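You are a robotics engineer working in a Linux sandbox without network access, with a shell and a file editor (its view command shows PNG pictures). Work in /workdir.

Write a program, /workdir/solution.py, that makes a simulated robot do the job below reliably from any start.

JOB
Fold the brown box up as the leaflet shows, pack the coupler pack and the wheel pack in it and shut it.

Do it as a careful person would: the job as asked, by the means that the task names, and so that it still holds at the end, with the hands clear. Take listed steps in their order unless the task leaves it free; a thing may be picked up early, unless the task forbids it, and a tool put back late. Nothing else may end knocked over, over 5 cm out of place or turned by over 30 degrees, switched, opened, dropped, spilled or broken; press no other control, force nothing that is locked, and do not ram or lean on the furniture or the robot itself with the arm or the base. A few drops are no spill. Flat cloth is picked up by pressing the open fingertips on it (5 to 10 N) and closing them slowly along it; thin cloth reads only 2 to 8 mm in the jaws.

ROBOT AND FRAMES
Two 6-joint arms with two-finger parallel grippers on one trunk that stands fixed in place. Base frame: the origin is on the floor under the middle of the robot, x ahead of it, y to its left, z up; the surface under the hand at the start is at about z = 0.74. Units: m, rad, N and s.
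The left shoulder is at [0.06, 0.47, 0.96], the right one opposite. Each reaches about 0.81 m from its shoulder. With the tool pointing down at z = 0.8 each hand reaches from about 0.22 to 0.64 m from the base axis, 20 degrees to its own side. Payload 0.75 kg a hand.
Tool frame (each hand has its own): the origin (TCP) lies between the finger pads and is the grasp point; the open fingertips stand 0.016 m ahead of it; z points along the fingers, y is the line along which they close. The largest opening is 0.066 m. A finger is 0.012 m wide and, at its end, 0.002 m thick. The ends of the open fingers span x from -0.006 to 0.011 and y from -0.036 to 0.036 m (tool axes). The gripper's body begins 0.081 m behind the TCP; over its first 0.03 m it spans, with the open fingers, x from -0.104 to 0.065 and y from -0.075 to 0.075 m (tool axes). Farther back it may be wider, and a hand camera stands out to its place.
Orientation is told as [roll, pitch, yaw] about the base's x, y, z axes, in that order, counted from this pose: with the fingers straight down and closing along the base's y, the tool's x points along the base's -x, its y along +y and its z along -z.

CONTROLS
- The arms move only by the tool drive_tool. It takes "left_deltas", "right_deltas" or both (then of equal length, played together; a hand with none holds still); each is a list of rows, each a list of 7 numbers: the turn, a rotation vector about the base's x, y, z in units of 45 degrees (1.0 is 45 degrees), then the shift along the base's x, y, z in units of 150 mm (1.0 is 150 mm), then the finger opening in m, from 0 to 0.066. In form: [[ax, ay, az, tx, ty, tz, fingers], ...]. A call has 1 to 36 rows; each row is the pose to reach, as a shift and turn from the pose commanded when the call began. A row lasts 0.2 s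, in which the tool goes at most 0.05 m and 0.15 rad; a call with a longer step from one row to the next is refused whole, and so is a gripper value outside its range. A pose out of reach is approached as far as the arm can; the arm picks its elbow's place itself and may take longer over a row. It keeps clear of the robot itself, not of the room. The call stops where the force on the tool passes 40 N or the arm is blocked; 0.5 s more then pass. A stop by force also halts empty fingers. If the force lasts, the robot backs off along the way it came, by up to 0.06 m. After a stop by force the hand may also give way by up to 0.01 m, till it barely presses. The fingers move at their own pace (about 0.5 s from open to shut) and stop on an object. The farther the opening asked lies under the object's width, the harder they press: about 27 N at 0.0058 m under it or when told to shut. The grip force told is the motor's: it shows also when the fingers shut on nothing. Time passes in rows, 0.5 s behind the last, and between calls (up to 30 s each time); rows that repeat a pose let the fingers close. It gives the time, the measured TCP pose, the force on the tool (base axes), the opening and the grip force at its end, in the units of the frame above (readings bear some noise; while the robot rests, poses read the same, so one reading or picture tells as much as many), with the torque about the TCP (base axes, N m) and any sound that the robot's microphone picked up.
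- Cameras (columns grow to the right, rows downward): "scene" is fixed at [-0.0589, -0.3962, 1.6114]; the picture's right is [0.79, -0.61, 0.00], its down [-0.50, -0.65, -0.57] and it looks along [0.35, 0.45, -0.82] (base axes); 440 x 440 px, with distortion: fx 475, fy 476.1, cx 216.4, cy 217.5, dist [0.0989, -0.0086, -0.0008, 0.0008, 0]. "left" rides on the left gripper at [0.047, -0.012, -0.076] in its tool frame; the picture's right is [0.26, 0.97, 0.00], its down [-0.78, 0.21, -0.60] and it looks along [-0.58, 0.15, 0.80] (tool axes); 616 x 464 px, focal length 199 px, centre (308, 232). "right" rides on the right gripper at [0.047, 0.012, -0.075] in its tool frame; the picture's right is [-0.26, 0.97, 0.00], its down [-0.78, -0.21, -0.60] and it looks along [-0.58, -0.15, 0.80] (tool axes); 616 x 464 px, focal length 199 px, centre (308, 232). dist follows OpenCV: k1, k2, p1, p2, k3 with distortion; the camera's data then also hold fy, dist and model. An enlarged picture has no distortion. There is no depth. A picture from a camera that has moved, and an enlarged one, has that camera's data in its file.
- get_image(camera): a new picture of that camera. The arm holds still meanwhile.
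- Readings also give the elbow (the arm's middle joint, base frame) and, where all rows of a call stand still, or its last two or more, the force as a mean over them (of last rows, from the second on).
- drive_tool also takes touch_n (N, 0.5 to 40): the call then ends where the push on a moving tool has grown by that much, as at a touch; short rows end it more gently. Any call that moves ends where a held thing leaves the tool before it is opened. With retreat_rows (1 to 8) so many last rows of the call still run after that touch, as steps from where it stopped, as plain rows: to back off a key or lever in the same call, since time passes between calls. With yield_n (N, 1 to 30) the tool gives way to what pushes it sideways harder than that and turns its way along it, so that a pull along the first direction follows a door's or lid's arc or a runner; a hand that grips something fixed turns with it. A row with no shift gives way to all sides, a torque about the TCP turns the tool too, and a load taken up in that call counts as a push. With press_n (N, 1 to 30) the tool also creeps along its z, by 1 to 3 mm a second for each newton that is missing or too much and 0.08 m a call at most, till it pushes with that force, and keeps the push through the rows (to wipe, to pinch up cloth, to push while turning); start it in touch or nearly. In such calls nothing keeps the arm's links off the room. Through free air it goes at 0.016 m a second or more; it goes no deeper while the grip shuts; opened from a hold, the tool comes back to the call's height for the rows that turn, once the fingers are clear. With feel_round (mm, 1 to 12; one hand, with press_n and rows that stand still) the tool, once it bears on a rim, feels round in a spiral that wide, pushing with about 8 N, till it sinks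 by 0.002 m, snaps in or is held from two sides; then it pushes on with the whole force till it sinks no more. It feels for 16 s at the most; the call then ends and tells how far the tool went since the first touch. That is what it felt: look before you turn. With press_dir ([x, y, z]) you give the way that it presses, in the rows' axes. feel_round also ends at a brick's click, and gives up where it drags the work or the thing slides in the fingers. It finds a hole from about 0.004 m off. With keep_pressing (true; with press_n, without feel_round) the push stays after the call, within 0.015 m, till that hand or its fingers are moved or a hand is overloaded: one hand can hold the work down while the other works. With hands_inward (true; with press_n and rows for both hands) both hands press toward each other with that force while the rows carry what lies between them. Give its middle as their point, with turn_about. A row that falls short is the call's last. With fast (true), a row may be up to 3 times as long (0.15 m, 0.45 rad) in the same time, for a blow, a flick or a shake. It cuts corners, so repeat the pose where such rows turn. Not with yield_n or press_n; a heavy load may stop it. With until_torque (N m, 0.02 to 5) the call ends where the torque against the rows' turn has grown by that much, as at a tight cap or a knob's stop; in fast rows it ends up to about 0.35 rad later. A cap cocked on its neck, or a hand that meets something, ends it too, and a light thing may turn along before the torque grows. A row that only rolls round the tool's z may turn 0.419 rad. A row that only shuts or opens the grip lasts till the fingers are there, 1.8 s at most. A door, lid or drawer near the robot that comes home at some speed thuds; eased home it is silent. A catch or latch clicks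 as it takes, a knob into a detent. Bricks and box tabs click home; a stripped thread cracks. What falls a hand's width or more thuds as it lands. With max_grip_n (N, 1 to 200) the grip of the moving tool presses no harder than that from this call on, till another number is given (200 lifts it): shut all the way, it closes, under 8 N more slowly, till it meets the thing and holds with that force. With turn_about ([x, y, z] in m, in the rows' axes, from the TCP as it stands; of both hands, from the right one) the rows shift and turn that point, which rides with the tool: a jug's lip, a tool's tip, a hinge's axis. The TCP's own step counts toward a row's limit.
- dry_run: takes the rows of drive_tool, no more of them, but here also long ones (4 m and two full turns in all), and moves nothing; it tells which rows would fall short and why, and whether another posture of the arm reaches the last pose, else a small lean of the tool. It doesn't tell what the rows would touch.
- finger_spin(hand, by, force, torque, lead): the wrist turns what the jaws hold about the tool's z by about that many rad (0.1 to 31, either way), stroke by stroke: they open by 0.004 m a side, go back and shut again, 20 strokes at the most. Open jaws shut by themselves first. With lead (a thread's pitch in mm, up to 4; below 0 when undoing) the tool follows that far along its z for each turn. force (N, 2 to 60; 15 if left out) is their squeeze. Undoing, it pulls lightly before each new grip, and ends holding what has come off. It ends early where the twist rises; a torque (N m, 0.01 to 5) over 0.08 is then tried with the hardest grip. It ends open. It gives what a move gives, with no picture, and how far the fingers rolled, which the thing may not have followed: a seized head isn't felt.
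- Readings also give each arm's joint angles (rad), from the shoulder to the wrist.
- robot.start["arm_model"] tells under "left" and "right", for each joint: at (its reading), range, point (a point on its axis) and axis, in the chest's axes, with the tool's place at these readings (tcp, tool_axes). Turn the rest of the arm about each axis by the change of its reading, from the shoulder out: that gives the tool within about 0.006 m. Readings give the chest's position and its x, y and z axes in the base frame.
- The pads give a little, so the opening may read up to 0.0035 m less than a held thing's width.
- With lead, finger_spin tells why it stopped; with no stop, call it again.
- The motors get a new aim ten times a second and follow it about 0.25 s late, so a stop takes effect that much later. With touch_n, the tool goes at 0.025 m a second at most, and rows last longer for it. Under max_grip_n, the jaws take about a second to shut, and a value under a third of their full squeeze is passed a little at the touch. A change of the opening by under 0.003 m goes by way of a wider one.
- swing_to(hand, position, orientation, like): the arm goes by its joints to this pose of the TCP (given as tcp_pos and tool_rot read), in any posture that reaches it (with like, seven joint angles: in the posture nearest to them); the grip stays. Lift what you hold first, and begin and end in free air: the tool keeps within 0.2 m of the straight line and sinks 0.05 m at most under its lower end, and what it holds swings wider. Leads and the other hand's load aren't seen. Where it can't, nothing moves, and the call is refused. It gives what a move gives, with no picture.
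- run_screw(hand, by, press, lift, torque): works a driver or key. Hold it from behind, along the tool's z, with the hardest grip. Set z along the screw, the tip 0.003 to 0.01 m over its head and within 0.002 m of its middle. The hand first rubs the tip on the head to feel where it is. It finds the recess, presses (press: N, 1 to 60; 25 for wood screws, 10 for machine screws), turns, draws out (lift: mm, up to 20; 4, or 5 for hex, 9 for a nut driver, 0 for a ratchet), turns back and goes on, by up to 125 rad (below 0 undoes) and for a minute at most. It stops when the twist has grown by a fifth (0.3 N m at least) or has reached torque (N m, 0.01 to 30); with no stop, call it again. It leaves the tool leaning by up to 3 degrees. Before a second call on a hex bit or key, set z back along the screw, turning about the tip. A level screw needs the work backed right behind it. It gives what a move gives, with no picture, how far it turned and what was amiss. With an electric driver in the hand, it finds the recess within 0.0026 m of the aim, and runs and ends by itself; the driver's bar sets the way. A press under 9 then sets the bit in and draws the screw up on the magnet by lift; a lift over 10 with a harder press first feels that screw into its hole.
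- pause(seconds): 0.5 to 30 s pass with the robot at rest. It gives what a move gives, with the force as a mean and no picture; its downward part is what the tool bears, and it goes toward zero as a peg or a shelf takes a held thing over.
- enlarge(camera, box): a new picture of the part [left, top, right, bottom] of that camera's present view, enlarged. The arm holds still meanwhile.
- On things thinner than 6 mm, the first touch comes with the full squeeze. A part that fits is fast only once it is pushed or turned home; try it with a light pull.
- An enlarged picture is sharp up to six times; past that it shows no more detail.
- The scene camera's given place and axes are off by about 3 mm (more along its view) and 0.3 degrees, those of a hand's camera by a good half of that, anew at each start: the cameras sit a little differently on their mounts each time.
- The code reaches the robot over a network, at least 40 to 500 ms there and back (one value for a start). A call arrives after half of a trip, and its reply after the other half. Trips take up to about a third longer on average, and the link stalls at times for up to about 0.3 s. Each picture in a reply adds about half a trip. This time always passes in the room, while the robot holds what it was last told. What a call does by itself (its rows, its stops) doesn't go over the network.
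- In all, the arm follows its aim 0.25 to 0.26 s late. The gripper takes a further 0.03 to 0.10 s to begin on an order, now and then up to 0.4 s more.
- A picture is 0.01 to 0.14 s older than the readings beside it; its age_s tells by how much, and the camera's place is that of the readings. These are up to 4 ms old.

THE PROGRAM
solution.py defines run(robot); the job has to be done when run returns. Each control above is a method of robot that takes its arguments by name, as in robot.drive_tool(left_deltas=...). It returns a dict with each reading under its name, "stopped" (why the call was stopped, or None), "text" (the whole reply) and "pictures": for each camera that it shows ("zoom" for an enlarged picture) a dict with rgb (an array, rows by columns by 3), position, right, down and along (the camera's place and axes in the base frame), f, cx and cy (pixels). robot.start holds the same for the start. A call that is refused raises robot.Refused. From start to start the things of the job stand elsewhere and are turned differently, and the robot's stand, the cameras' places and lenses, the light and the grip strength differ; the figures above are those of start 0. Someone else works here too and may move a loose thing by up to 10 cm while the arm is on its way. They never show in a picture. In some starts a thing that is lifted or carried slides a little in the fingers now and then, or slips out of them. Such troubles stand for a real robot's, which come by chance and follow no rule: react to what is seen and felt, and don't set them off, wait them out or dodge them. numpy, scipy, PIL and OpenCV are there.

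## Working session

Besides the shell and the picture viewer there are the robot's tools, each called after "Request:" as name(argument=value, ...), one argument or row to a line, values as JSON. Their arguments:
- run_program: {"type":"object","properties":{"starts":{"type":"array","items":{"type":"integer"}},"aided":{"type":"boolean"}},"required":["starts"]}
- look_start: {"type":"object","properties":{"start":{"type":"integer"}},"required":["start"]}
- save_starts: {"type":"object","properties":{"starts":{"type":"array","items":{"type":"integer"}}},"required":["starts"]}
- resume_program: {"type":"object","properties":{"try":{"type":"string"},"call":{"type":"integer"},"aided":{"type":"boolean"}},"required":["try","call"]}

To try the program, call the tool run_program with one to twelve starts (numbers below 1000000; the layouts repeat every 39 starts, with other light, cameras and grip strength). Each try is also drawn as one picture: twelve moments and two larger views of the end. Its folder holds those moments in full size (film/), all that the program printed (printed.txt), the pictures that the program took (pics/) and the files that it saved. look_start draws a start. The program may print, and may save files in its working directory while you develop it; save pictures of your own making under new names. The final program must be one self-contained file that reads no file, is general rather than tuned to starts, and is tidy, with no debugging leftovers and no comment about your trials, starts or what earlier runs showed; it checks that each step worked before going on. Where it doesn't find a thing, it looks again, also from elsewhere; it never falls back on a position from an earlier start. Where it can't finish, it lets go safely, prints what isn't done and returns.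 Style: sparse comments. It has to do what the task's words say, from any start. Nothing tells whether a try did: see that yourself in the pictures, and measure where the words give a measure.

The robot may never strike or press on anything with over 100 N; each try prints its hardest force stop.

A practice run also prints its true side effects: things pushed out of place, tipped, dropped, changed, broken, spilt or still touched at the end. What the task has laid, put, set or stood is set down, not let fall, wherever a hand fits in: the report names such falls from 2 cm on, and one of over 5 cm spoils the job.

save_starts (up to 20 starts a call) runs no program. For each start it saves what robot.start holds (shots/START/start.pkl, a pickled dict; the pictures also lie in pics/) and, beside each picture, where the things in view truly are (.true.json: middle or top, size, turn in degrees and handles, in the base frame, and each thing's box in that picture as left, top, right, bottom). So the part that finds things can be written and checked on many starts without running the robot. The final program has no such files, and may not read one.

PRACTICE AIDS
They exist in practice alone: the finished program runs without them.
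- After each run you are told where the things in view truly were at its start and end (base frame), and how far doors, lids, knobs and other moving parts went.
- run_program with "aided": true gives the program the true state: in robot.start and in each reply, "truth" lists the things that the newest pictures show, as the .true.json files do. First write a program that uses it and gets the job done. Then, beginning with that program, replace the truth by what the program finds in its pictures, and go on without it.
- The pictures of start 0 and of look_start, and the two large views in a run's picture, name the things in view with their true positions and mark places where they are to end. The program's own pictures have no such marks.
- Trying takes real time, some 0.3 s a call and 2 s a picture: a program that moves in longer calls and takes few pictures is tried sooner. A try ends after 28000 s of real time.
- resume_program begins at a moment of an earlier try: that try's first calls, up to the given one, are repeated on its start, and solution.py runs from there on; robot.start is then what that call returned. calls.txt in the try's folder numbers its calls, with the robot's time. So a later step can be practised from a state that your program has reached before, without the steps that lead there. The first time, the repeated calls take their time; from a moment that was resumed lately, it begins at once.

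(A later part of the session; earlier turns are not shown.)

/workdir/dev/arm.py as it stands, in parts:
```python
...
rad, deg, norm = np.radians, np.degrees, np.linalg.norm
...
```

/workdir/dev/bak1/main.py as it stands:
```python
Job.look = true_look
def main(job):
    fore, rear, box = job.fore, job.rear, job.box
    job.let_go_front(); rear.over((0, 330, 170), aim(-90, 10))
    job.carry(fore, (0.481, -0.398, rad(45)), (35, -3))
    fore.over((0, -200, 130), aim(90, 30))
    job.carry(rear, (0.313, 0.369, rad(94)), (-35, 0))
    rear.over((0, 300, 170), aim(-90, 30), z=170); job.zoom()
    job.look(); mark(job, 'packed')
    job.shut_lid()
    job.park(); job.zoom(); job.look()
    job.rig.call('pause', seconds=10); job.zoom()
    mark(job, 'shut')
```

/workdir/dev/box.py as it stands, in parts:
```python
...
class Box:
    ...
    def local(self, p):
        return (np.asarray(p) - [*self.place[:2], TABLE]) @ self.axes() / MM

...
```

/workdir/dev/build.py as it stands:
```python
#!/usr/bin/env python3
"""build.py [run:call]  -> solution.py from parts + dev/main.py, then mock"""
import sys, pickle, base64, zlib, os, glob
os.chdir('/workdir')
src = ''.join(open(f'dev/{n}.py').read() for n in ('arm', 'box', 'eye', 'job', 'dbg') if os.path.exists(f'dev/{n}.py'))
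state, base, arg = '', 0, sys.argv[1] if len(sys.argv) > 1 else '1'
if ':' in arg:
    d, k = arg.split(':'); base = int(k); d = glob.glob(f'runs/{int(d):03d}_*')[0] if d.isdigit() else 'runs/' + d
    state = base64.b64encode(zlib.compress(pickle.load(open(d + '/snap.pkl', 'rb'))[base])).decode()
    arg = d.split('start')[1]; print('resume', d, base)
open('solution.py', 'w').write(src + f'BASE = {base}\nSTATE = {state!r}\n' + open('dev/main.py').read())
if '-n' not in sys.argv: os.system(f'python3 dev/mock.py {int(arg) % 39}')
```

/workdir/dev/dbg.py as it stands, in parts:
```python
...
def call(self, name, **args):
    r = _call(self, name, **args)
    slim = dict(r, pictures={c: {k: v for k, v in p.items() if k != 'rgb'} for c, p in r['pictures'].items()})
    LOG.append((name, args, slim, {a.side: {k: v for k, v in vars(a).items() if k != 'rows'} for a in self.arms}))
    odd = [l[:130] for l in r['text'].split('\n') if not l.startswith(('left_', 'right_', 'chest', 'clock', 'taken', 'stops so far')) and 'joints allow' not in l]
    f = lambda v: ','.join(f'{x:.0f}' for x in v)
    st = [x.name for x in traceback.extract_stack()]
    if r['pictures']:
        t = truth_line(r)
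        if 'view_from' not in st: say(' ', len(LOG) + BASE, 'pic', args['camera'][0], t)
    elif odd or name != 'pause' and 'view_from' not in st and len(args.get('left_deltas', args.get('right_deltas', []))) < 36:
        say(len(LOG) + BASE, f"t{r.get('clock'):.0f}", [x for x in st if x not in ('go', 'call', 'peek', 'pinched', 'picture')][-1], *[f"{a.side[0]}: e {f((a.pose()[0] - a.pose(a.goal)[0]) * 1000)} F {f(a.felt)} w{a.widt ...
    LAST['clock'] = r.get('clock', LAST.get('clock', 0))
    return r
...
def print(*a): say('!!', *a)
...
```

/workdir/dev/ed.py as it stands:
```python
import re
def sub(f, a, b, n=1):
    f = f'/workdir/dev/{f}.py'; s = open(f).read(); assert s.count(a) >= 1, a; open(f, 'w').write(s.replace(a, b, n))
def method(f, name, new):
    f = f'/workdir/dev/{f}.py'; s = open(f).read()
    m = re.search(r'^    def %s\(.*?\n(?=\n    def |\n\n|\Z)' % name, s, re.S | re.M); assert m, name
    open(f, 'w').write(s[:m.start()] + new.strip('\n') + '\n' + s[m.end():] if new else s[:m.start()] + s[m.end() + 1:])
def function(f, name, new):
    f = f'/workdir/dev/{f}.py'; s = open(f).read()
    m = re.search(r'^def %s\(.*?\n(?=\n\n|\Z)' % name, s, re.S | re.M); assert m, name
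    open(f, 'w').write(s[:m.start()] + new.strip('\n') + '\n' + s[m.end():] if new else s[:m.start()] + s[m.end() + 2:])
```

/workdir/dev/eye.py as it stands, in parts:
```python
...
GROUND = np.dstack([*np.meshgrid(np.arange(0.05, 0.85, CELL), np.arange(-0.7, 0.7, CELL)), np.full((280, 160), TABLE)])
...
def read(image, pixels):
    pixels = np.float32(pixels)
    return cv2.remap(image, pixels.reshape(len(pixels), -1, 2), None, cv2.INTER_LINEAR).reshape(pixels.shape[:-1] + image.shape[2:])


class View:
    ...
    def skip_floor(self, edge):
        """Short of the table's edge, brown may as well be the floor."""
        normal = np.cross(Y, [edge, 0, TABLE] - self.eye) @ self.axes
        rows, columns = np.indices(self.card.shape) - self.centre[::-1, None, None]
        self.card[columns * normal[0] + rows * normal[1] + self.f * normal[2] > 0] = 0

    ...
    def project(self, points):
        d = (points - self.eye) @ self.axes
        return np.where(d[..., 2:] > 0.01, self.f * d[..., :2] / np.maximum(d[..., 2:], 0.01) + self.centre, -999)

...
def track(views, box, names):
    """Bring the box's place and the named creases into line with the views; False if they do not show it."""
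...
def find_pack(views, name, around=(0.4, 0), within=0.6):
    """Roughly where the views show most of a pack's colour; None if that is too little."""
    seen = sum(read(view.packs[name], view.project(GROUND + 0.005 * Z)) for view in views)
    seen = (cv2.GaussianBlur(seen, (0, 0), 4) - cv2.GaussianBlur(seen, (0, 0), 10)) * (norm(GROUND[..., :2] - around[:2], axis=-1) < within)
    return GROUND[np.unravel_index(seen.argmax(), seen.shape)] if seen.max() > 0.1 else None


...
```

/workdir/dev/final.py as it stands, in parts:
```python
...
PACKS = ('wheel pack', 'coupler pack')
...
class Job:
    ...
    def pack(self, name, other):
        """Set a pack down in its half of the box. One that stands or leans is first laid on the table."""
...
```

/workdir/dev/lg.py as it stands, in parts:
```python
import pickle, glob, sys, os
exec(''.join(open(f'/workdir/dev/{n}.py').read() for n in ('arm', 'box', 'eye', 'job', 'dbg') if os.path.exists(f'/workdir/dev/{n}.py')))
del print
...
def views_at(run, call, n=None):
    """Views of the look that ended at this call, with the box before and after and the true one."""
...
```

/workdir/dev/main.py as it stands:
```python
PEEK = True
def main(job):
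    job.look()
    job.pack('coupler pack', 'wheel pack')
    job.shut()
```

```bash
cd /workdir && mv dev/arm.py dev/box.py dev/eye.py dev/parts/ && sed -i "s/('arm', 'box', 'eye', 'job', 'dbg')/('final', 'dbg')/" dev/lg.py dev/build.py && sed -i "s/{f(a.felt)}/{f(r[a.side + '_wrist_force'])}/" dev/dbg.py && cat > dev/main0.py <<'P'
PEEK = False
def main(job):
    for step in (job.prepare, job.fold_sides, job.fold_ears, job.fold_front, job.fold_lid, job.pack_both, job.shut): step()
P
cp dev/main0.py dev/main.py; python3 dev/build.py 427 | tail -2
cd dev && PYTHONPATH=.:$PYTHONPATH python3 - <<'P'
from lg import *
import re
for d in sorted(glob.glob('/workdir/runs/05[78]_*') + glob.glob('/workdir/runs/063_*')):
    N = open(d + '/notes.txt').read().split('\n')
    k = max(i for i, l in enumerate(N) if ' carry ' in l)
    call = [int(l.split()[2]) for l in N[k:] if l.startswith('## look')][0]
    V, names, b0, b1, bt = views_at(os.path.basename(d), call)
    out = []
    for name in PACKS:
        seen = sum(read(view.packs[name], view.project(GROUND + 0.005 * Z)) for view in V)
        near = norm(GROUND[..., :2] - b1.place[:2], axis=-1) < 0.06
        seen = (cv2.GaussianBlur(seen, (0, 0), 4) - cv2.GaussianBlur(seen, (0, 0), 10)) * near
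        p = find_pack(V, name, b1.place, 0.06)
        out.append((round(float(seen.max()), 2), p is not None and b1.local(p).round()[:2]))
    for v in V: v.skip_floor(0.21)
    ok = track(V, b0, names)
    print(os.path.basename(d), len(V), out, ok, np.round((b0.place - b1.place) * 1000), [round(b0.angle[n] - b1.angle[n]) for n in names])
P
```

```text
fold_lid/let_go_front:1109 hands -4@0/24
 mock 646 s
057_start401 2 [(0.66, array([38.,  5.])), (0.67, array([-32.,   6.]))] True [0. 0. 0.] [0, 0, 0]
057_start402 2 [(0.67, array([35.,  5.])), (0.67, array([-30.,   2.]))] True [-0.  0.  0.] [0, 0, 0]
057_start403 2 [(0.54, array([31.,  7.])), (0.72, array([-34.,   4.]))] True [0. 0. 0.] [0, 0, 0]
057_start404 2 [(0.51, array([34., 12.])), (0.78, array([-31.,   7.]))] True [0. 0. 0.] [0, 0, 0]
057_start407 2 [(0.59, array([35.,  1.])), (0.73, array([-40.,   3.]))] True [ 0. -0.  2.] [1, -1, 0]
057_start409 2 [(0.61, array([38., 11.])), (0.75, array([-32.,   8.]))] True [0. 0. 0.] [0, 0, 0]
057_start410 2 [(0.65, array([33.,  2.])), (0.72, array([-37.,   8.]))] True [0. 0. 0.] [0, 0, 0]
057_start411 2 [(0.61, array([34.,  4.])), (0.69, array([-41.,   6.]))] True [0. 0. 0.] [0, 0, 0]
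058_start406 2 [(0.64, array([36.,  7.])), (0.67, array([-39.,   8.]))] True [ 0. -0.  0.] [0, 0, 0]
058_start413 2 [(0.63, array([33.,  2.])), (0.73, array([-37.,   4.]))] True [0. 0. 0.] [0, 0, 0]
058_start414 2 [(0.5, array([32.,  2.])), (0.66, array([-33.,   8.]))] True [0. 0. 0.] [0, 0, 0]
058_start415 2 [(0.0, False), (0.0, False)] True [0. 0. 0.] [0, 0, 0]
058_start416 2 [(0.62, array([38.,  1.])), (0.72, array([-37.,   8.]))] True [0. 0. 0.] [0, 0, 0]
058_start417 2 [(0.6, array([33.,  7.])), (0.72, array([-32.,   8.]))] True [0. 0. 0.] [0, 0, 0]
058_start418 2 [(0.66, array([33.,  6.])), (0.67, array([-32.,   7.]))] True [0. 0. 0.] [0, 0, 0]
058_start420 2 [(0.56, array([33.,  9.])), (0.68, array([-37.,   4.]))] True [-0.  0.  1.] [0, 0, 1]
063_start405 2 [(0.62, array([35.,  3.])), (0.66, array([-35.,   5.]))] True [0. 0. 0.] [0, 0, 0]
063_start412 2 [(0.58, array([-33.,   6.])), (0.66, array([27.,  5.]))] True [ 0.  0. -1.] [0, -1, 0]
063_start427 2 [(0.53, array([30.,  9.])), (0.7, array([-40.,   6.]))] True [0. 0. 0.] [0, 0, 0]
063_start428 2 [(0.61, array([31., 13.])), (0.71, array([-39.,   8.]))] True [0. 0. 0.] [0, 0, 0]
```

```bash
cd /workdir/dev && PYTHONPATH=.:$PYTHONPATH python3 - <<'P'
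from ed import *
method('final', 'pack_both', '''
    def pack_both(self):
        """Pack one after the other, then see that the first is still in."""
        first, second = PACKS[::self.box.mirror]
        for name, other in ((first, second), (second, first), (first, second)):
            self.pack(name, other)
''')
P
cd /workdir; python3 dev/build.py 2 | tail -1; cp dev/final.py solution.py; python3 -c "import solution"; grep -n "truth\|peek\|pickle\|open(" solution.py; tail -42 solution.py; python3 -c "print([(s, s%39) for s in range(1014,1026)])"
```

```text
 mock 614 s
            else:
                if attempt < 7 or inside(name) is None:
                    self.carry(name, hand, middle, axes, np.array([35 if far else -35, 6, 3]))
                self.finished.add(name)
            self.stand_aside(hand.arm)
        self.achieve(f'pack the {name}', lambda: name in self.finished and inside(name) is not None, act,
                     ['back', 'lid', 'flap'], tries=10)

    def prepare(self):
        self.survey()
        for name in PACKS:
            self.make_room(name)

    def fold_sides(self):
        for s in (1, -1):
            self.fold_side(s)

    def fold_ears(self):
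        for s, e in ((-1, -1), (-1, 1), (1, 1), (1, -1)):
            self.fold_ear(s, e)

    def pack_both(self):
        """Pack one after the other, then see that the first is still in."""
        first, second = PACKS[::self.box.mirror]
        for name, other in ((first, second), (second, first), (first, second)):
            self.pack(name, other)


def run(robot):
    job = Job(robot)
    steps = {'finding the things': job.prepare, 'folding up the sides': job.fold_sides,
             'turning in the ears': job.fold_ears, 'locking the front wall': job.fold_front,
             'folding the lid': job.fold_lid, 'packing': job.pack_both, 'shutting the box': job.shut}
    for k, step in enumerate(steps.values()):
        try:
            step()
        except (Trouble, robot.Refused) as trouble:
            with suppress(robot.Refused):
                job.let_go()
            print(f'Stopped: {trouble}. Not done: {", ".join(list(steps)[k:])}.')
            return
    print('The box is folded, packed and shut.')
[(1014, 0), (1015, 1), (1016, 2), (1017, 3), (1018, 4), (1019, 5), (1020, 6), (1021, 7), (1022, 8), (1023, 9), (1024, 10), (1025, 11)]
```

Request:
run_program(
  starts=[1014,1015,1016,1017,1018,1019,1020,1021,1022,1023,1024,1025],
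)

```text
start 1014: the program ran to its end; ended at 677 s after 224 calls; force stops 0; side effects: none; picture: runs/066_start1014/film.png
truly, at the start (base frame, m): brown box middle [0.331, -0.067, 0.741], turned 9.0 degrees; coupler pack middle [0.415, 0.407, 0.748], turned 114.0 degrees; brown box inside top [0.331, -0.065, 0.743], turned 9.0 degrees; wheel pack middle [0.339, -0.337, 0.748], turned 120.0 degrees; brown box inner wall middle [0.354, -0.217, 0.741], turned to -0.0 degrees (shut 90.0, open 0.0); brown box wall top middle [0.35, -0.189, 0.741], turned to -0.0 degrees (shut 90.0, open 0.0); brown box front wall middle [0.346, -0.161, 0.741], turned to -0.0 degrees (shut 90.0, open 0.0); brown box lid middle [0.303, 0.115, 0.741], turned to -0.0 degrees (shut 90.0, open 0.0); brown box back wall middle [0.316, 0.027, 0.741], turned to -0.0 degrees (shut 90.0, open 0.0); brown box right lid wing middle [0.412, 0.135, 0.741], turned to 0.0 degrees (shut 90.0, open 0.0); brown box right front ear middle [0.466, -0.142, 0.741], turned to -0.0 degrees (shut 90.0, open 0.0); brown box right back ear middle [0.437, 0.045, 0.741], turned to 0.0 degrees (shut 90.0, open 0.0); brown box lid flap middle [0.29, 0.199, 0.741], turned to 0.0 degrees (shut 90.0, open 0.0); brown box left front ear middle [0.225, -0.18, 0.741], turned to -0.0 degrees (shut 90.0, open 0.0); brown box left lid wing middle [0.192, 0.101, 0.741], turned to 0.0 degrees (shut 90.0, open 0.0); brown box left back ear middle [0.196, 0.007, 0.741], turned to 0.0 degrees (shut 90.0, open 0.0)
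truly, at the end (base frame, m): brown box wall top middle [0.371, -0.079, 0.792], turned to 91.7 degrees (shut 90.0, open 0.0); brown box front wall middle [0.371, -0.083, 0.767], turned to 89.4 degrees (shut 90.0, open 0.0); brown box lid flap middle [0.372, -0.071, 0.769], turned to 86.4 degrees (shut 90.0, open 0.0); brown box inner wall middle [0.371, -0.076, 0.767], turned to 87.5 degrees (shut 90.0, open 0.0); brown box lid middle [0.373, -0.006, 0.791], turned to 93.3 degrees (shut 90.0, open 0.0); brown box left lid wing middle [0.281, -0.007, 0.772], turned to 90.3 degrees (shut 90.0, open 0.0); brown box left side middle [0.276, -0.011, 0.767], turned to 90.1 degrees (shut 90.0, open 0.0); brown box right side middle [0.469, -0.015, 0.767], turned to 90.1 degrees (shut 90.0, open 0.0); brown box back wall middle [0.374, 0.057, 0.767], turned to 87.6 degrees (shut 90.0, open 0.0); box leaflet middle [0.651, 0.021, 0.873], turned -101.0 degrees
truly, parts that move: brown box inner wall turns from 90 (shut) to 0 (open) degrees: -0 at the start, -0 to 109.5 on the way, 87.5 at the end; brown box wall top turns from 90 (shut) to 0 (open) degrees: -0 at the start, -0.1 to 97.4 on the way, 91.7 at the end; brown box front wall turns from 90 (shut) to 0 (open) degrees: -0 at the start, -4.7 to 90.5 on the way, 89.4 at the end; brown box lid turns from 90 (shut) to 0 (open) degrees: -0 at the start, -2.4 to 93.3 on the way, 93.3 at the end; brown box back wall turns from 90 (shut) to 0 (open) degrees: -0 at the start, -2.8 to 90.5 on the way, 87.6 at the end; brown box right lid wing turns from 90 (shut) to 0 (open) degrees: 0 at the start, 0 to 155.7 on the way, 91.2 at the end; brown box right front ear turns from 90 (shut) to 0 (open) degrees: -0 at the start,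 -72.5 to 142.5 on the way, 89.6 at the end; brown box right back ear turns from 90 (shut) to 0 (open) degrees: 0 at the start, -72.4 to 149.6 on the way, 90.1 at the end
The box is folded, packed and shut.

start 1015: the program ran to its end; ended at 854 s after 273 calls; force stops 0; side effects: none; picture: runs/066_start1015/film.png
truly, at the start (base frame, m): brown box middle [0.357, -0.009, 0.741], turned -8.0 degrees; coupler pack middle [0.313, 0.369, 0.748], turned 94.0 degrees; brown box inside top [0.357, -0.008, 0.743], turned -8.0 degrees; wheel pack middle [0.481, -0.398, 0.748], turned 45.0 degrees; brown box lid middle [0.382, 0.173, 0.741], turned to -0.0 degrees (shut 90.0, open 0.0); brown box back wall middle [0.37, 0.084, 0.741], turned to -0.0 degrees (shut 90.0, open 0.0); brown box right lid wing middle [0.492, 0.161, 0.741], turned to 0.0 degrees (shut 90.0, open 0.0); brown box right back ear middle [0.491, 0.068, 0.741], turned to 0.0 degrees (shut 90.0, open 0.0); brown box lid flap middle [0.393, 0.257, 0.741], turned to 0.0 degrees (shut 90.0, open 0.0); brown box right front ear middle [0.465, -0.12, 0.741], turned to -0.0 degrees (shut 90.0, open 0.0); brown box inner wall middle [0.337, -0.16, 0.741], turned to -0.0 degrees (shut 90.0, open 0.0); brown box left lid wing middle [0.272, 0.191, 0.741], turned to 0.0 degrees (shut 90.0, open 0.0); brown box left back ear middle [0.249, 0.1, 0.741], turned to 0.0 degrees (shut 90.0, open 0.0); brown box wall top middle [0.34, -0.132, 0.741], turned to -0.0 degrees (shut 90.0, open 0.0); brown box right side middle [0.478, -0.026, 0.741], turned to 0.0 degrees (shut 90.0, open 0.0); brown box front wall middle [0.344, -0.103, 0.741], turned to -0.0 degrees (shut 90.0, open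 0.0)
truly, at the end (base frame, m): brown box wall top middle [0.369, -0.083, 0.793], turned to 89.1 degrees (shut 90.0, open 0.0); brown box front wall middle [0.369, -0.086, 0.767], turned to 89.4 degrees (shut 90.0, open 0.0); brown box inner wall middle [0.369, -0.079, 0.768], turned to 90.1 degrees (shut 90.0, open 0.0); brown box lid flap middle [0.369, -0.075, 0.767], turned to 85.5 degrees (shut 90.0, open 0.0); brown box lid middle [0.372, -0.01, 0.79], turned to 94.2 degrees (shut 90.0, open 0.0); brown box left lid wing middle [0.28, -0.008, 0.771], turned to 90.3 degrees (shut 90.0, open 0.0); brown box left side middle [0.275, -0.013, 0.767], turned to 89.9 degrees (shut 90.0, open 0.0); brown box right side middle [0.468, -0.021, 0.767], turned to 89.8 degrees (shut 90.0, open 0.0); brown box back wall middle [0.375, 0.053, 0.767], turned to 87.6 degrees (shut 90.0, open 0.0); box leaflet middle [0.737, 0.017, 0.873], turned -79.0 degrees
truly, parts that move: brown box lid turns from 90 (shut) to 0 (open) degrees: -0 at the start, -3 to 94.2 on the way, 94.2 at the end; brown box back wall turns from 90 (shut) to 0 (open) degrees: -0 at the start, -3.7 to 90.5 on the way, 87.6 at the end; brown box right lid wing turns from 90 (shut) to 0 (open) degrees: 0 at the start, 0 to 153.9 on the way, 90.4 at the end; brown box right back ear turns from 90 (shut) to 0 (open) degrees: 0 at the start, -39.8 to 149.3 on the way, 89.6 at the end; brown box lid flap turns from 90 (shut) to 0 (open) degrees: 0 at the start, -31.8 to 118 on the way, 85.5 at the end; brown box right front ear turns from 90 (shut) to 0 (open) degrees: -0 at the start, -39.8 to 142.4 on the way, 89.6 at the end; brown box inner wall turns from 90 (shut) to 0 (open) degrees: -0 at the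 start, -0 to 110.1 on the way, 90.1 at the end; brown box left lid wing turns from 90 (shut) to 0 (open) degrees: 0 at the start, 0 to 153.7 on the way, 90.3 at the end
The box is folded, packed and shut.

start 1016: the program ran to its end; ended at 755 s after 242 calls; force stops 0; side effects: none; picture: runs/066_start1016/film.png
truly, at the start (base frame, m): brown box middle [0.434, 0.015, 0.741], turned -174.0 degrees; coupler pack middle [0.411, 0.297, 0.748], turned 124.0 degrees; brown box inside top [0.434, 0.013, 0.743], turned -174.0 degrees; wheel pack middle [0.332, -0.339, 0.748], turned 115.0 degrees; brown box right back ear middle [0.322, -0.091, 0.741], turned to 0.0 degrees (shut 90.0, open 0.0); brown box right lid wing middle [0.342, -0.183, 0.741], turned to 0.0 degrees (shut 90.0, open 0.0); brown box right front ear middle [0.303, 0.097, 0.741], turned to -0.0 degrees (shut 90.0, open 0.0); brown box back wall middle [0.443, -0.08, 0.741], turned to -0.0 degrees (shut 90.0, open 0.0); brown box right side middle [0.312, 0.003, 0.741], turned to 0.0 degrees (shut 90.0, open 0.0); brown box lid middle [0.452, -0.169, 0.741], turned to -0.0 degrees (shut 90.0, open 0.0); brown box front wall middle [0.425, 0.109, 0.741], turned to -0.0 degrees (shut 90.0, open 0.0); brown box wall top middle [0.422, 0.138, 0.741], turned to -0.0 degrees (shut 90.0, open 0.0); brown box lid flap middle [0.46, -0.253, 0.741], turned to 0.0 degrees (shut 90.0, open 0.0); brown box inner wall middle [0.419, 0.166, 0.741], turned to -0.0 degrees (shut 90.0, open 0.0); brown box left lid wing middle [0.563, -0.161, 0.741], turned to 0.0 degrees (shut 90.0, open 0.0); brown box left back ear middle [0.565, -0.067, 0.741], turned to 0.0 degrees (shut 90.0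, open 0.0)
truly, at the end (base frame, m): brown box wall top middle [0.365, 0.081, 0.793], turned to 88.9 degrees (shut 90.0, open 0.0); brown box front wall middle [0.365, 0.085, 0.767], turned to 89.4 degrees (shut 90.0, open 0.0); brown box inner wall middle [0.365, 0.077, 0.768], turned to 90.3 degrees (shut 90.0, open 0.0); brown box lid flap middle [0.366, 0.073, 0.768], turned to 85.9 degrees (shut 90.0, open 0.0); brown box lid middle [0.369, 0.008, 0.791], turned to 93.9 degrees (shut 90.0, open 0.0); brown box right lid wing middle [0.277, 0.006, 0.772], turned to 89.9 degrees (shut 90.0, open 0.0); brown box right side middle [0.272, 0.01, 0.767], turned to 89.9 degrees (shut 90.0, open 0.0); brown box left side middle [0.465, 0.02, 0.767], turned to 89.9 degrees (shut 90.0, open 0.0); brown box back wall middle [0.372, -0.055, 0.767], turned to 87.6 degrees (shut 90.0, open 0.0); box leaflet middle [0.692, -0.015, 0.873], turned -83.0 degrees
truly, parts that move: brown box right back ear turns from 90 (shut) to 0 (open) degrees: 0 at the start, -55.3 to 148.5 on the way, 89.6 at the end; brown box right lid wing turns from 90 (shut) to 0 (open) degrees: 0 at the start, 0 to 153.1 on the way, 89.9 at the end; brown box right front ear turns from 90 (shut) to 0 (open) degrees: -0 at the start, -55.3 to 143.1 on the way, 89.6 at the end; brown box back wall turns from 90 (shut) to 0 (open) degrees: -0 at the start, -3.1 to 90.5 on the way, 87.6 at the end; brown box right side turns from 90 (shut) to 0 (open) degrees: 0 at the start, 0 to 153.8 on the way, 89.9 at the end; brown box lid turns from 90 (shut) to 0 (open) degrees: -0 at the start, -4.8 to 94.3 on the way, 93.9 at the end; brown box front wall turns from 90 (shut) to 0 (open) degrees: -0 at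 the start, -3.7 to 90.6 on the way, 89.4 at the end; brown box wall top turns from 90 (shut) to 0 (open) degrees: -0 at the start, -0.1 to 97.2 on the way, 88.9 at the end
The box is folded, packed and shut.

start 1017: the program ran to its end; ended at 697 s after 238 calls; force stops 0; side effects: none; picture: runs/066_start1017/film.png
truly, at the start (base frame, m): brown box middle [0.355, -0.056, 0.741], turned -13.0 degrees; coupler pack middle [0.373, 0.331, 0.748], turned -142.0 degrees; brown box inside top [0.355, -0.055, 0.743], turned -13.0 degrees; wheel pack middle [0.402, -0.366, 0.748], turned 102.0 degrees; brown box left lid wing middle [0.288, 0.151, 0.741], turned to 0.0 degrees (shut 90.0, open 0.0); brown box lid middle [0.396, 0.123, 0.741], turned to -0.0 degrees (shut 90.0, open 0.0); brown box front wall middle [0.334, -0.149, 0.741], turned to -0.0 degrees (shut 90.0, open 0.0); brown box wall top middle [0.328, -0.177, 0.741], turned to -0.0 degrees (shut 90.0, open 0.0); brown box back wall middle [0.376, 0.036, 0.741], turned to -0.0 degrees (shut 90.0, open 0.0); brown box left back ear middle [0.257, 0.063, 0.741], turned to 0.0 degrees (shut 90.0, open 0.0); brown box inner wall middle [0.321, -0.205, 0.741], turned to -0.0 degrees (shut 90.0, open 0.0); brown box lid flap middle [0.415, 0.206, 0.741], turned to 0.0 degrees (shut 90.0, open 0.0); brown box left front ear middle [0.215, -0.122, 0.741], turned to -0.0 degrees (shut 90.0, open 0.0); brown box right front ear middle [0.453, -0.176, 0.741], turned to -0.0 degrees (shut 90.0, open 0.0); brown box right lid wing middle [0.505, 0.101, 0.741], turned to 0.0 degrees (shut 90.0, open 0.0); brown box left side middle [0.236, -0.029, 0.741], turned to 0.0 degrees (shut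 90.0, open 0.0)
truly, at the end (base frame, m): brown box middle [0.361, -0.025, 0.741], turned 1.0 degrees; brown box wall top middle [0.362, -0.091, 0.793], turned to 88.1 degrees (shut 90.0, open 0.0); brown box lid flap middle [0.362, -0.083, 0.77], turned to 86.7 degrees (shut 90.0, open 0.0); brown box front wall middle [0.362, -0.094, 0.767], turned to 89.4 degrees (shut 90.0, open 0.0); brown box inner wall middle [0.362, -0.087, 0.768], turned to 91.1 degrees (shut 90.0, open 0.0); brown box lid middle [0.361, -0.018, 0.792], turned to 93.0 degrees (shut 90.0, open 0.0); brown box left lid wing middle [0.268, -0.023, 0.773], turned to 89.4 degrees (shut 90.0, open 0.0); brown box left side middle [0.264, -0.027, 0.767], turned to 90.0 degrees (shut 90.0, open 0.0); brown box right side middle [0.457, -0.023, 0.767], turned to 90.0 degrees (shut 90.0, open 0.0); brown box back wall middle [0.359, 0.045, 0.767], turned to 87.5 degrees (shut 90.0, open 0.0); box leaflet middle [0.7, 0.046, 0.873], turned -76.0 degrees
truly, parts that move: brown box left lid wing turns from 90 (shut) to 0 (open) degrees: 0 at the start, 0 to 152.3 on the way, 89.4 at the end; brown box lid turns from 90 (shut) to 0 (open) degrees: -0 at the start, -3.9 to 93 on the way, 93 at the end; brown box front wall turns from 90 (shut) to 0 (open) degrees: -0 at the start, -4.2 to 90.5 on the way, 89.4 at the end; brown box wall top turns from 90 (shut) to 0 (open) degrees: -0 at the start, -0.1 to 97.3 on the way, 88.1 at the end; brown box back wall turns from 90 (shut) to 0 (open) degrees: -0 at the start, -2.3 to 90.5 on the way, 87.5 at the end; brown box left back ear turns from 90 (shut) to 0 (open) degrees: 0 at the start, -61.3 to 149.9 on the way, 90 at the end; brown box inner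 wall turns from 90 (shut) to 0 (open) degrees: -0 at the start, -0 to 109.8 on the way, 91.1 at the end; brown box lid flap turns from 90 (shut) to 0 (open) degrees: 0 at the start, -26.8 to 121.7 on the way, 86.7 at the end
The box is folded, packed and shut.

start 1018: the program ran to its end; ended at 753 s after 268 calls; force stops 0; side effects: none; picture: runs/066_start1018/film.png
truly, at the start (base frame, m): brown box middle [0.399, 0.007, 0.741], turned -23.0 degrees; coupler pack middle [0.347, 0.333, 0.748], turned 90.0 degrees; brown box inside top [0.399, 0.009, 0.743], turned -23.0 degrees; wheel pack middle [0.423, -0.285, 0.748], turned -15.0 degrees; brown box left lid wing middle [0.369, 0.223, 0.741], turned to 0.0 degrees (shut 90.0, open 0.0); brown box left back ear middle [0.323, 0.141, 0.741], turned to 0.0 degrees (shut 90.0, open 0.0); brown box lid middle [0.47, 0.177, 0.741], turned to -0.0 degrees (shut 90.0, open 0.0); brown box back wall middle [0.435, 0.094, 0.741], turned to -0.0 degrees (shut 90.0, open 0.0); brown box lid flap middle [0.503, 0.255, 0.741], turned to 0.0 degrees (shut 90.0, open 0.0); brown box left side middle [0.286, 0.055, 0.741], turned to 0.0 degrees (shut 90.0, open 0.0); brown box right lid wing middle [0.574, 0.137, 0.741], turned to 0.0 degrees (shut 90.0, open 0.0); brown box right back ear middle [0.548, 0.047, 0.741], turned to 0.0 degrees (shut 90.0, open 0.0); brown box left front ear middle [0.249, -0.033, 0.741], turned to -0.0 degrees (shut 90.0, open 0.0); brown box inner wall middle [0.34, -0.133, 0.741], turned to -0.0 degrees (shut 90.0, open 0.0); brown box wall top middle [0.351, -0.107, 0.741], turned to -0.0 degrees (shut 90.0, open 0.0); brown box front wall middle [0.362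, -0.08, 0.741], turned to -0.0 degrees (shut 90.0, open 0.0)
truly, at the end (base frame, m): brown box wall top middle [0.368, -0.08, 0.793], turned to 88.6 degrees (shut 90.0, open 0.0); brown box front wall middle [0.368, -0.083, 0.767], turned to 89.4 degrees (shut 90.0, open 0.0); brown box inner wall middle [0.368, -0.076, 0.768], turned to 90.6 degrees (shut 90.0, open 0.0); brown box lid flap middle [0.369, -0.071, 0.767], turned to 85.6 degrees (shut 90.0, open 0.0); brown box lid middle [0.372, -0.007, 0.791], turned to 94.1 degrees (shut 90.0, open 0.0); brown box left lid wing middle [0.28, -0.004, 0.771], turned to 90.2 degrees (shut 90.0, open 0.0); brown box left side middle [0.275, -0.009, 0.767], turned to 90.0 degrees (shut 90.0, open 0.0); brown box right side middle [0.468, -0.019, 0.767], turned to 89.8 degrees (shut 90.0, open 0.0); brown box back wall middle [0.375, 0.056, 0.767], turned to 87.6 degrees (shut 90.0, open 0.0); box leaflet middle [0.724, 0.065, 0.873], turned -92.0 degrees
truly, parts that move: brown box left lid wing turns from 90 (shut) to 0 (open) degrees: 0 at the start, 0 to 153.9 on the way, 90.2 at the end; brown box left back ear turns from 90 (shut) to 0 (open) degrees: 0 at the start, -60.5 to 149 on the way, 89.6 at the end; brown box lid turns from 90 (shut) to 0 (open) degrees: -0 at the start, -7.9 to 94.6 on the way, 94.1 at the end; brown box back wall turns from 90 (shut) to 0 (open) degrees: -0 at the start, -3.7 to 90.5 on the way, 87.6 at the end; brown box lid flap turns from 90 (shut) to 0 (open) degrees: 0 at the start, -32.4 to 119.4 on the way, 85.6 at the end; brown box left side turns from 90 (shut) to 0 (open) degrees: 0 at the start, 0 to 155.3 on the way, 90 at the end; brown box right lid wing turns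 from 90 (shut) to 0 (open) degrees: 0 at the start, 0 to 150.4 on the way, 88.5 at the end; brown box right back ear turns from 90 (shut) to 0 (open) degrees: 0 at the start, -36.4 to 149.2 on the way, 89.6 at the end
While trying to pack the coupler pack: the coupler pack has moved.
The box is folded, packed and shut.

start 1019: the program ran to its end; ended at 886 s after 283 calls; force stops 0; side effects: none; picture: runs/066_start1019/film.png
truly, at the start (base frame, m): brown box middle [0.347, -0.109, 0.741], turned -38.0 degrees; coupler pack middle [0.477, 0.218, 0.748], turned 138.0 degrees; brown box inside top [0.348, -0.108, 0.743], turned -38.0 degrees; wheel pack middle [0.537, -0.302, 0.748], turned 141.0 degrees; brown box right front ear middle [0.385, -0.259, 0.741], turned to -0.0 degrees (shut 90.0, open 0.0); brown box right side middle [0.444, -0.184, 0.741], turned to 0.0 degrees (shut 90.0, open 0.0); brown box left lid wing middle [0.373, 0.107, 0.741], turned to 0.0 degrees (shut 90.0, open 0.0); brown box left back ear middle [0.308, 0.04, 0.741], turned to 0.0 degrees (shut 90.0, open 0.0); brown box wall top middle [0.271, -0.207, 0.741], turned to -0.0 degrees (shut 90.0, open 0.0); brown box front wall middle [0.289, -0.184, 0.741], turned to -0.0 degrees (shut 90.0, open 0.0); brown box inner wall middle [0.254, -0.229, 0.741], turned to -0.0 degrees (shut 90.0, open 0.0); brown box lid middle [0.459, 0.037, 0.741], turned to -0.0 degrees (shut 90.0, open 0.0); brown box back wall middle [0.405, -0.034, 0.741], turned to -0.0 degrees (shut 90.0, open 0.0); brown box left side middle [0.25, -0.034, 0.741], turned to 0.0 degrees (shut 90.0, open 0.0); brown box right back ear middle [0.501, -0.109, 0.741], turned to 0.0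 degrees (shut 90.0, open 0.0); brown box lid flap middle [0.511, 0.104, 0.741], turned to 0.0 degrees (shut 90.0, open 0.0)
truly, at the end (base frame, m): brown box wall top middle [0.359, -0.079, 0.792], turned to 92.1 degrees (shut 90.0, open 0.0); brown box lid flap middle [0.36, -0.071, 0.771], turned to 86.9 degrees (shut 90.0, open 0.0); brown box front wall middle [0.359, -0.082, 0.767], turned to 89.4 degrees (shut 90.0, open 0.0); brown box inner wall middle [0.359, -0.075, 0.767], turned to 87.1 degrees (shut 90.0, open 0.0); brown box lid middle [0.364, -0.006, 0.792], turned to 92.8 degrees (shut 90.0, open 0.0); brown box left lid wing middle [0.272, -0.002, 0.773], turned to 87.9 degrees (shut 90.0, open 0.0); brown box right side middle [0.46, -0.02, 0.767], turned to 89.9 degrees (shut 90.0, open 0.0); brown box back wall middle [0.369, 0.057, 0.767], turned to 87.5 degrees (shut 90.0, open 0.0); brown box left side middle [0.267, -0.006, 0.767], turned to 89.7 degrees (shut 90.0, open 0.0); box leaflet middle [0.735, 0.008, 0.873], turned -92.0 degrees
truly, parts that move: brown box right front ear turns from 90 (shut) to 0 (open) degrees: -0 at the start, -58.2 to 143.4 on the way, 89.6 at the end; brown box right side turns from 90 (shut) to 0 (open) degrees: 0 at the start, 0 to 155 on the way, 89.9 at the end; brown box left lid wing turns from 90 (shut) to 0 (open) degrees: 0 at the start, 0 to 142.5 on the way, 87.9 at the end; brown box left back ear turns from 90 (shut) to 0 (open) degrees: 0 at the start, -62.6 to 149.9 on the way, 89.4 at the end; brown box wall top turns from 90 (shut) to 0 (open) degrees: -0 at the start, -0.1 to 97.2 on the way, 92.1 at the end; brown box front wall turns from 90 (shut) to 0 (open) degrees: -0 at the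 start, -4.3 to 90.6 on the way, 89.4 at the end; brown box inner wall turns from 90 (shut) to 0 (open) degrees: -0 at the start, -0 to 109.4 on the way, 87.1 at the end; brown box lid turns from 90 (shut) to 0 (open) degrees: -0 at the start, -17.4 to 92.8 on the way, 92.8 at the end
While trying to fold the near wing: a hand was stopped on its way.
While trying to shut the lid: a hand was stopped on its way.
The box is folded, packed and shut.

start 1020: the program ran to its end; ended at 739 s after 240 calls; force stops 0; side effects: none; picture: runs/066_start1020/film.png
truly, at the start (base frame, m): brown box middle [0.297, -0.091, 0.741], turned 7.0 degrees; coupler pack middle [0.356, 0.309, 0.748], turned -135.0 degrees; brown box inside top [0.297, -0.09, 0.743], turned 7.0 degrees; wheel pack middle [0.51, -0.394, 0.748], turned -155.0 degrees; brown box inner wall middle [0.315, -0.242, 0.741], turned to -0.0 degrees (shut 90.0, open 0.0); brown box wall top middle [0.312, -0.214, 0.741], turned to -0.0 degrees (shut 90.0, open 0.0); brown box right lid wing middle [0.384, 0.108, 0.741], turned to 0.0 degrees (shut 90.0, open 0.0); brown box right front ear middle [0.429, -0.171, 0.741], turned to -0.0 degrees (shut 90.0, open 0.0); brown box right back ear middle [0.406, 0.017, 0.741], turned to 0.0 degrees (shut 90.0, open 0.0); brown box lid middle [0.274, 0.092, 0.741], turned to -0.0 degrees (shut 90.0, open 0.0); brown box front wall middle [0.308, -0.185, 0.741], turned to -0.0 degrees (shut 90.0, open 0.0); brown box back wall middle [0.285, 0.003, 0.741], turned to -0.0 degrees (shut 90.0, open 0.0); brown box lid flap middle [0.264, 0.176, 0.741], turned to 0.0 degrees (shut 90.0, open 0.0); brown box right side middle [0.418, -0.076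, 0.741], turned to 0.0 degrees (shut 90.0, open 0.0); brown box left lid wing middle [0.164, 0.081, 0.741], turned to 0.0 degrees (shut 90.0, open 0.0); brown box left front ear middle [0.187, -0.201, 0.741], turned to -0.0 degrees (shut 90.0, open 0.0)
truly, at the end (base frame, m): brown box wall top middle [0.359, -0.09, 0.793], turned to 89.9 degrees (shut 90.0, open 0.0); brown box front wall middle [0.359, -0.094, 0.767], turned to 89.4 degrees (shut 90.0, open 0.0); brown box lid flap middle [0.359, -0.082, 0.77], turned to 86.6 degrees (shut 90.0, open 0.0); brown box inner wall middle [0.359, -0.086, 0.767], turned to 89.3 degrees (shut 90.0, open 0.0); brown box lid middle [0.359, -0.017, 0.792], turned to 93.1 degrees (shut 90.0, open 0.0); brown box left lid wing middle [0.267, -0.02, 0.773], turned to 90.0 degrees (shut 90.0, open 0.0); brown box left side middle [0.263, -0.024, 0.767], turned to 89.9 degrees (shut 90.0, open 0.0); brown box right side middle [0.456, -0.024, 0.767], turned to 90.0 degrees (shut 90.0, open 0.0); brown box back wall middle [0.359, 0.046, 0.767], turned to 87.5 degrees (shut 90.0, open 0.0); box leaflet middle [0.671, -0.028, 0.873], turned -101.0 degrees
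truly, parts that move: brown box inner wall turns from 90 (shut) to 0 (open) degrees: -0 at the start, -0 to 109.5 on the way, 89.3 at the end; brown box wall top turns from 90 (shut) to 0 (open) degrees: -0 at the start, -0.1 to 97.4 on the way, 89.9 at the end; brown box right lid wing turns from 90 (shut) to 0 (open) degrees: 0 at the start, 0 to 153.2 on the way, 90.2 at the end; brown box right front ear turns from 90 (shut) to 0 (open) degrees: -0 at the start, -70.1 to 142.6 on the way, 89.6 at the end; brown box right back ear turns from 90 (shut) to 0 (open) degrees: 0 at the start, -70.1 to 148.7 on the way, 90.1 at the end; brown box lid turns from 90 (shut) to 0 (open) degrees: -0 at the start, -4.2 to 93.1 on the way, 93.1 at the end; brown box front wall turns from 90 (shut) to 0 (open) degrees: -0 at the start, -3.3 to 90.6 on the way, 89.4 at the end; brown box back wall turns from 90 (shut) to 0 (open) degrees: -0 at the start, -3.2 to 90.5 on the way, 87.5 at the end
The box is folded, packed and shut.

start 1021: the program ran to its end; ended at 760 s after 243 calls; force stops 0; side effects: none; picture: runs/066_start1021/film.png
truly, at the start (base frame, m): brown box middle [0.411, -0.176, 0.741], turned -2.0 degrees; coupler pack middle [0.368, 0.237, 0.748], turned -45.0 degrees; brown box inside top [0.411, -0.174, 0.743], turned -2.0 degrees; wheel pack middle [0.627, -0.479, 0.748], turned -51.0 degrees; brown box left lid wing middle [0.306, 0.015, 0.741], turned to 0.0 degrees (shut 90.0, open 0.0); brown box lid middle [0.417, 0.009, 0.741], turned to -0.0 degrees (shut 90.0, open 0.0); brown box lid flap middle [0.419, 0.093, 0.741], turned to 0.0 degrees (shut 90.0, open 0.0); brown box left back ear middle [0.292, -0.078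, 0.741], turned to 0.0 degrees (shut 90.0, open 0.0); brown box back wall middle [0.414, -0.081, 0.741], turned to -0.0 degrees (shut 90.0, open 0.0); brown box right lid wing middle [0.528, 0.008, 0.741], turned to 0.0 degrees (shut 90.0, open 0.0); brown box left side middle [0.289, -0.172, 0.741], turned to 0.0 degrees (shut 90.0, open 0.0); brown box right back ear middle [0.536, -0.085, 0.741], turned to 0.0 degrees (shut 90.0, open 0.0); brown box right side middle [0.533, -0.179, 0.741], turned to 0.0 degrees (shut 90.0, open 0.0); brown box left front ear middle [0.286, -0.267, 0.741], turned to -0.0 degrees (shut 90.0, open 0.0); brown box front wall middle [0.408, -0.27, 0.741], turned to -0.0 degrees (shut 90.0, open 0.0); brown box wall top middle [0.407, -0.299, 0.741], turned to -0.0 degrees (shut 90.0, open 0.0)
truly, at the end (base frame, m): brown box wall top middle [0.361, -0.087, 0.793], turned to 90.2 degrees (shut 90.0, open 0.0); brown box lid flap middle [0.361, -0.079, 0.771], turned to 87.0 degrees (shut 90.0, open 0.0); brown box front wall middle [0.361, -0.091, 0.767], turned to 89.4 degrees (shut 90.0, open 0.0); brown box inner wall middle [0.361, -0.084, 0.767], turned to 89.0 degrees (shut 90.0, open 0.0); brown box lid middle [0.359, -0.014, 0.792], turned to 92.6 degrees (shut 90.0, open 0.0); brown box left side middle [0.263, -0.023, 0.767], turned to 90.2 degrees (shut 90.0, open 0.0); brown box right side middle [0.456, -0.019, 0.767], turned to 90.2 degrees (shut 90.0, open 0.0); brown box back wall middle [0.358, 0.049, 0.767], turned to 87.5 degrees (shut 90.0, open 0.0); box leaflet middle [0.717, -0.14, 0.873], turned -86.0 degrees
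truly, parts that move: brown box left lid wing turns from 90 (shut) to 0 (open) degrees: 0 at the start, 0 to 153.4 on the way, 90.1 at the end; brown box lid turns from 90 (shut) to 0 (open) degrees: -0 at the start, -4.6 to 92.8 on the way, 92.6 at the end; brown box lid flap turns from 90 (shut) to 0 (open) degrees: 0 at the start, -33.2 to 123.9 on the way, 87 at the end; brown box left back ear turns from 90 (shut) to 0 (open) degrees: 0 at the start, -69.3 to 150.1 on the way, 90.1 at the end; brown box back wall turns from 90 (shut) to 0 (open) degrees: -0 at the start, -2.1 to 90.5 on the way, 87.5 at the end; brown box right lid wing turns from 90 (shut) to 0 (open) degrees: 0 at the start, 0 to 152.2 on the way, 89.5 at the end; brown box left side turns from 90 (shut) to 0 (open) degrees: 0 at the start, 0 to 158.1 on the way, 90.2 at the end; brown box right back ear turns from 90 (shut) to 0 (open) degrees: 0 at the start, -73.6 to 148.1 on the way, 90.1 at the end
The box is folded, packed and shut.

start 1022: the program ran to its end; ended at 657 s after 232 calls; force stops 0; side effects: none; picture: runs/066_start1022/film.png
truly, at the start (base frame, m): brown box middle [0.422, -0.024, 0.741], turned 11.0 degrees; coupler pack middle [0.469, 0.348, 0.748], turned -152.0 degrees; brown box inside top [0.422, -0.022, 0.743], turned 11.0 degrees; wheel pack middle [0.448, -0.303, 0.748], turned 58.0 degrees; brown box left front ear middle [0.32, -0.14, 0.741], turned to -0.0 degrees (shut 90.0, open 0.0); brown box left lid wing middle [0.278, 0.139, 0.741], turned to 0.0 degrees (shut 90.0, open 0.0); brown box lid middle [0.388, 0.157, 0.741], turned to -0.0 degrees (shut 90.0, open 0.0); brown box left side middle [0.302, -0.047,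 0.741], turned to 0.0 degrees (shut 90.0, open 0.0); brown box back wall middle [0.405, 0.069, 0.741], turned to -0.0 degrees (shut 90.0, open 0.0); brown box left back ear middle [0.285, 0.046, 0.741], turned to 0.0 degrees (shut 90.0, open 0.0); brown box front wall middle [0.44, -0.117, 0.741], turned to -0.0 degrees (shut 90.0, open 0.0); brown box wall top middle [0.445, -0.145, 0.741], turned to -0.0 degrees (shut 90.0, open 0.0); brown box inner wall middle [0.45, -0.173, 0.741], turned to -0.0 degrees (shut 90.0, open 0.0); brown box lid flap middle [0.372, 0.241, 0.741], turned to 0.0 degrees (shut 90.0, open 0.0); brown box right lid wing middle [0.497, 0.181, 0.741], turned to 0.0 degrees (shut 90.0, open 0.0); brown box right back ear middle [0.525, 0.091, 0.741], turned to 0.0 degrees (shut 90.0, open 0.0)
truly, at the end (base frame, m): brown box wall top middle [0.362, -0.078, 0.793], turned to 89.6 degrees (shut 90.0, open 0.0); brown box front wall middle [0.361, -0.081, 0.767], turned to 89.4 degrees (shut 90.0, open 0.0); brown box lid flap middle [0.362, -0.07, 0.77], turned to 86.6 degrees (shut 90.0, open 0.0); brown box inner wall middle [0.362, -0.074, 0.767], turned to 89.6 degrees (shut 90.0, open 0.0); brown box lid middle [0.364, -0.005, 0.792], turned to 93.1 degrees (shut 90.0, open 0.0); brown box left side middle [0.268, -0.009, 0.767], turned to 89.9 degrees (shut 90.0, open 0.0); brown box right side middle [0.461, -0.016, 0.767], turned to 89.7 degrees (shut 90.0, open 0.0); brown box back wall middle [0.367, 0.058, 0.767], turned to 87.5 degrees (shut 90.0, open 0.0)
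truly, parts that move: brown box left front ear turns from 90 (shut) to 0 (open) degrees: -0 at the start, -53.7 to 142.8 on the way, 89.6 at the end; brown box left lid wing turns from 90 (shut) to 0 (open) degrees: 0 at the start, 0 to 154 on the way, 90.3 at the end; brown box lid turns from 90 (shut) to 0 (open) degrees: -0 at the start, -5.8 to 93.1 on the way, 93.1 at the end; brown box left side turns from 90 (shut) to 0 (open) degrees: 0 at the start, 0 to 153.3 on the way, 89.9 at the end; brown box back wall turns from 90 (shut) to 0 (open) degrees: -0 at the start, -2.9 to 90.5 on the way, 87.5 at the end; brown box left back ear turns from 90 (shut) to 0 (open) degrees: 0 at the start, -53.7 to 148.5 on the way, 90 at the end; brown box front wall turns from 90 (shut) to 0 (open) degrees: -0 at the start, -2.4 to 90.6 on the way, 89.4 at the end; brown box wall top turns from 90 (shut) to 0 (open) degrees: -0 at the start, -0 to 97.2 on the way, 89.6 at the end
While trying to fold up the far side: the right hand cannot reach [ 0.496 -0.021  0.745].
The box is folded, packed and shut.

start 1023: the program ran to its end; ended at 752 s after 267 calls; force stops 0; side effects: none; picture: runs/066_start1023/film.png
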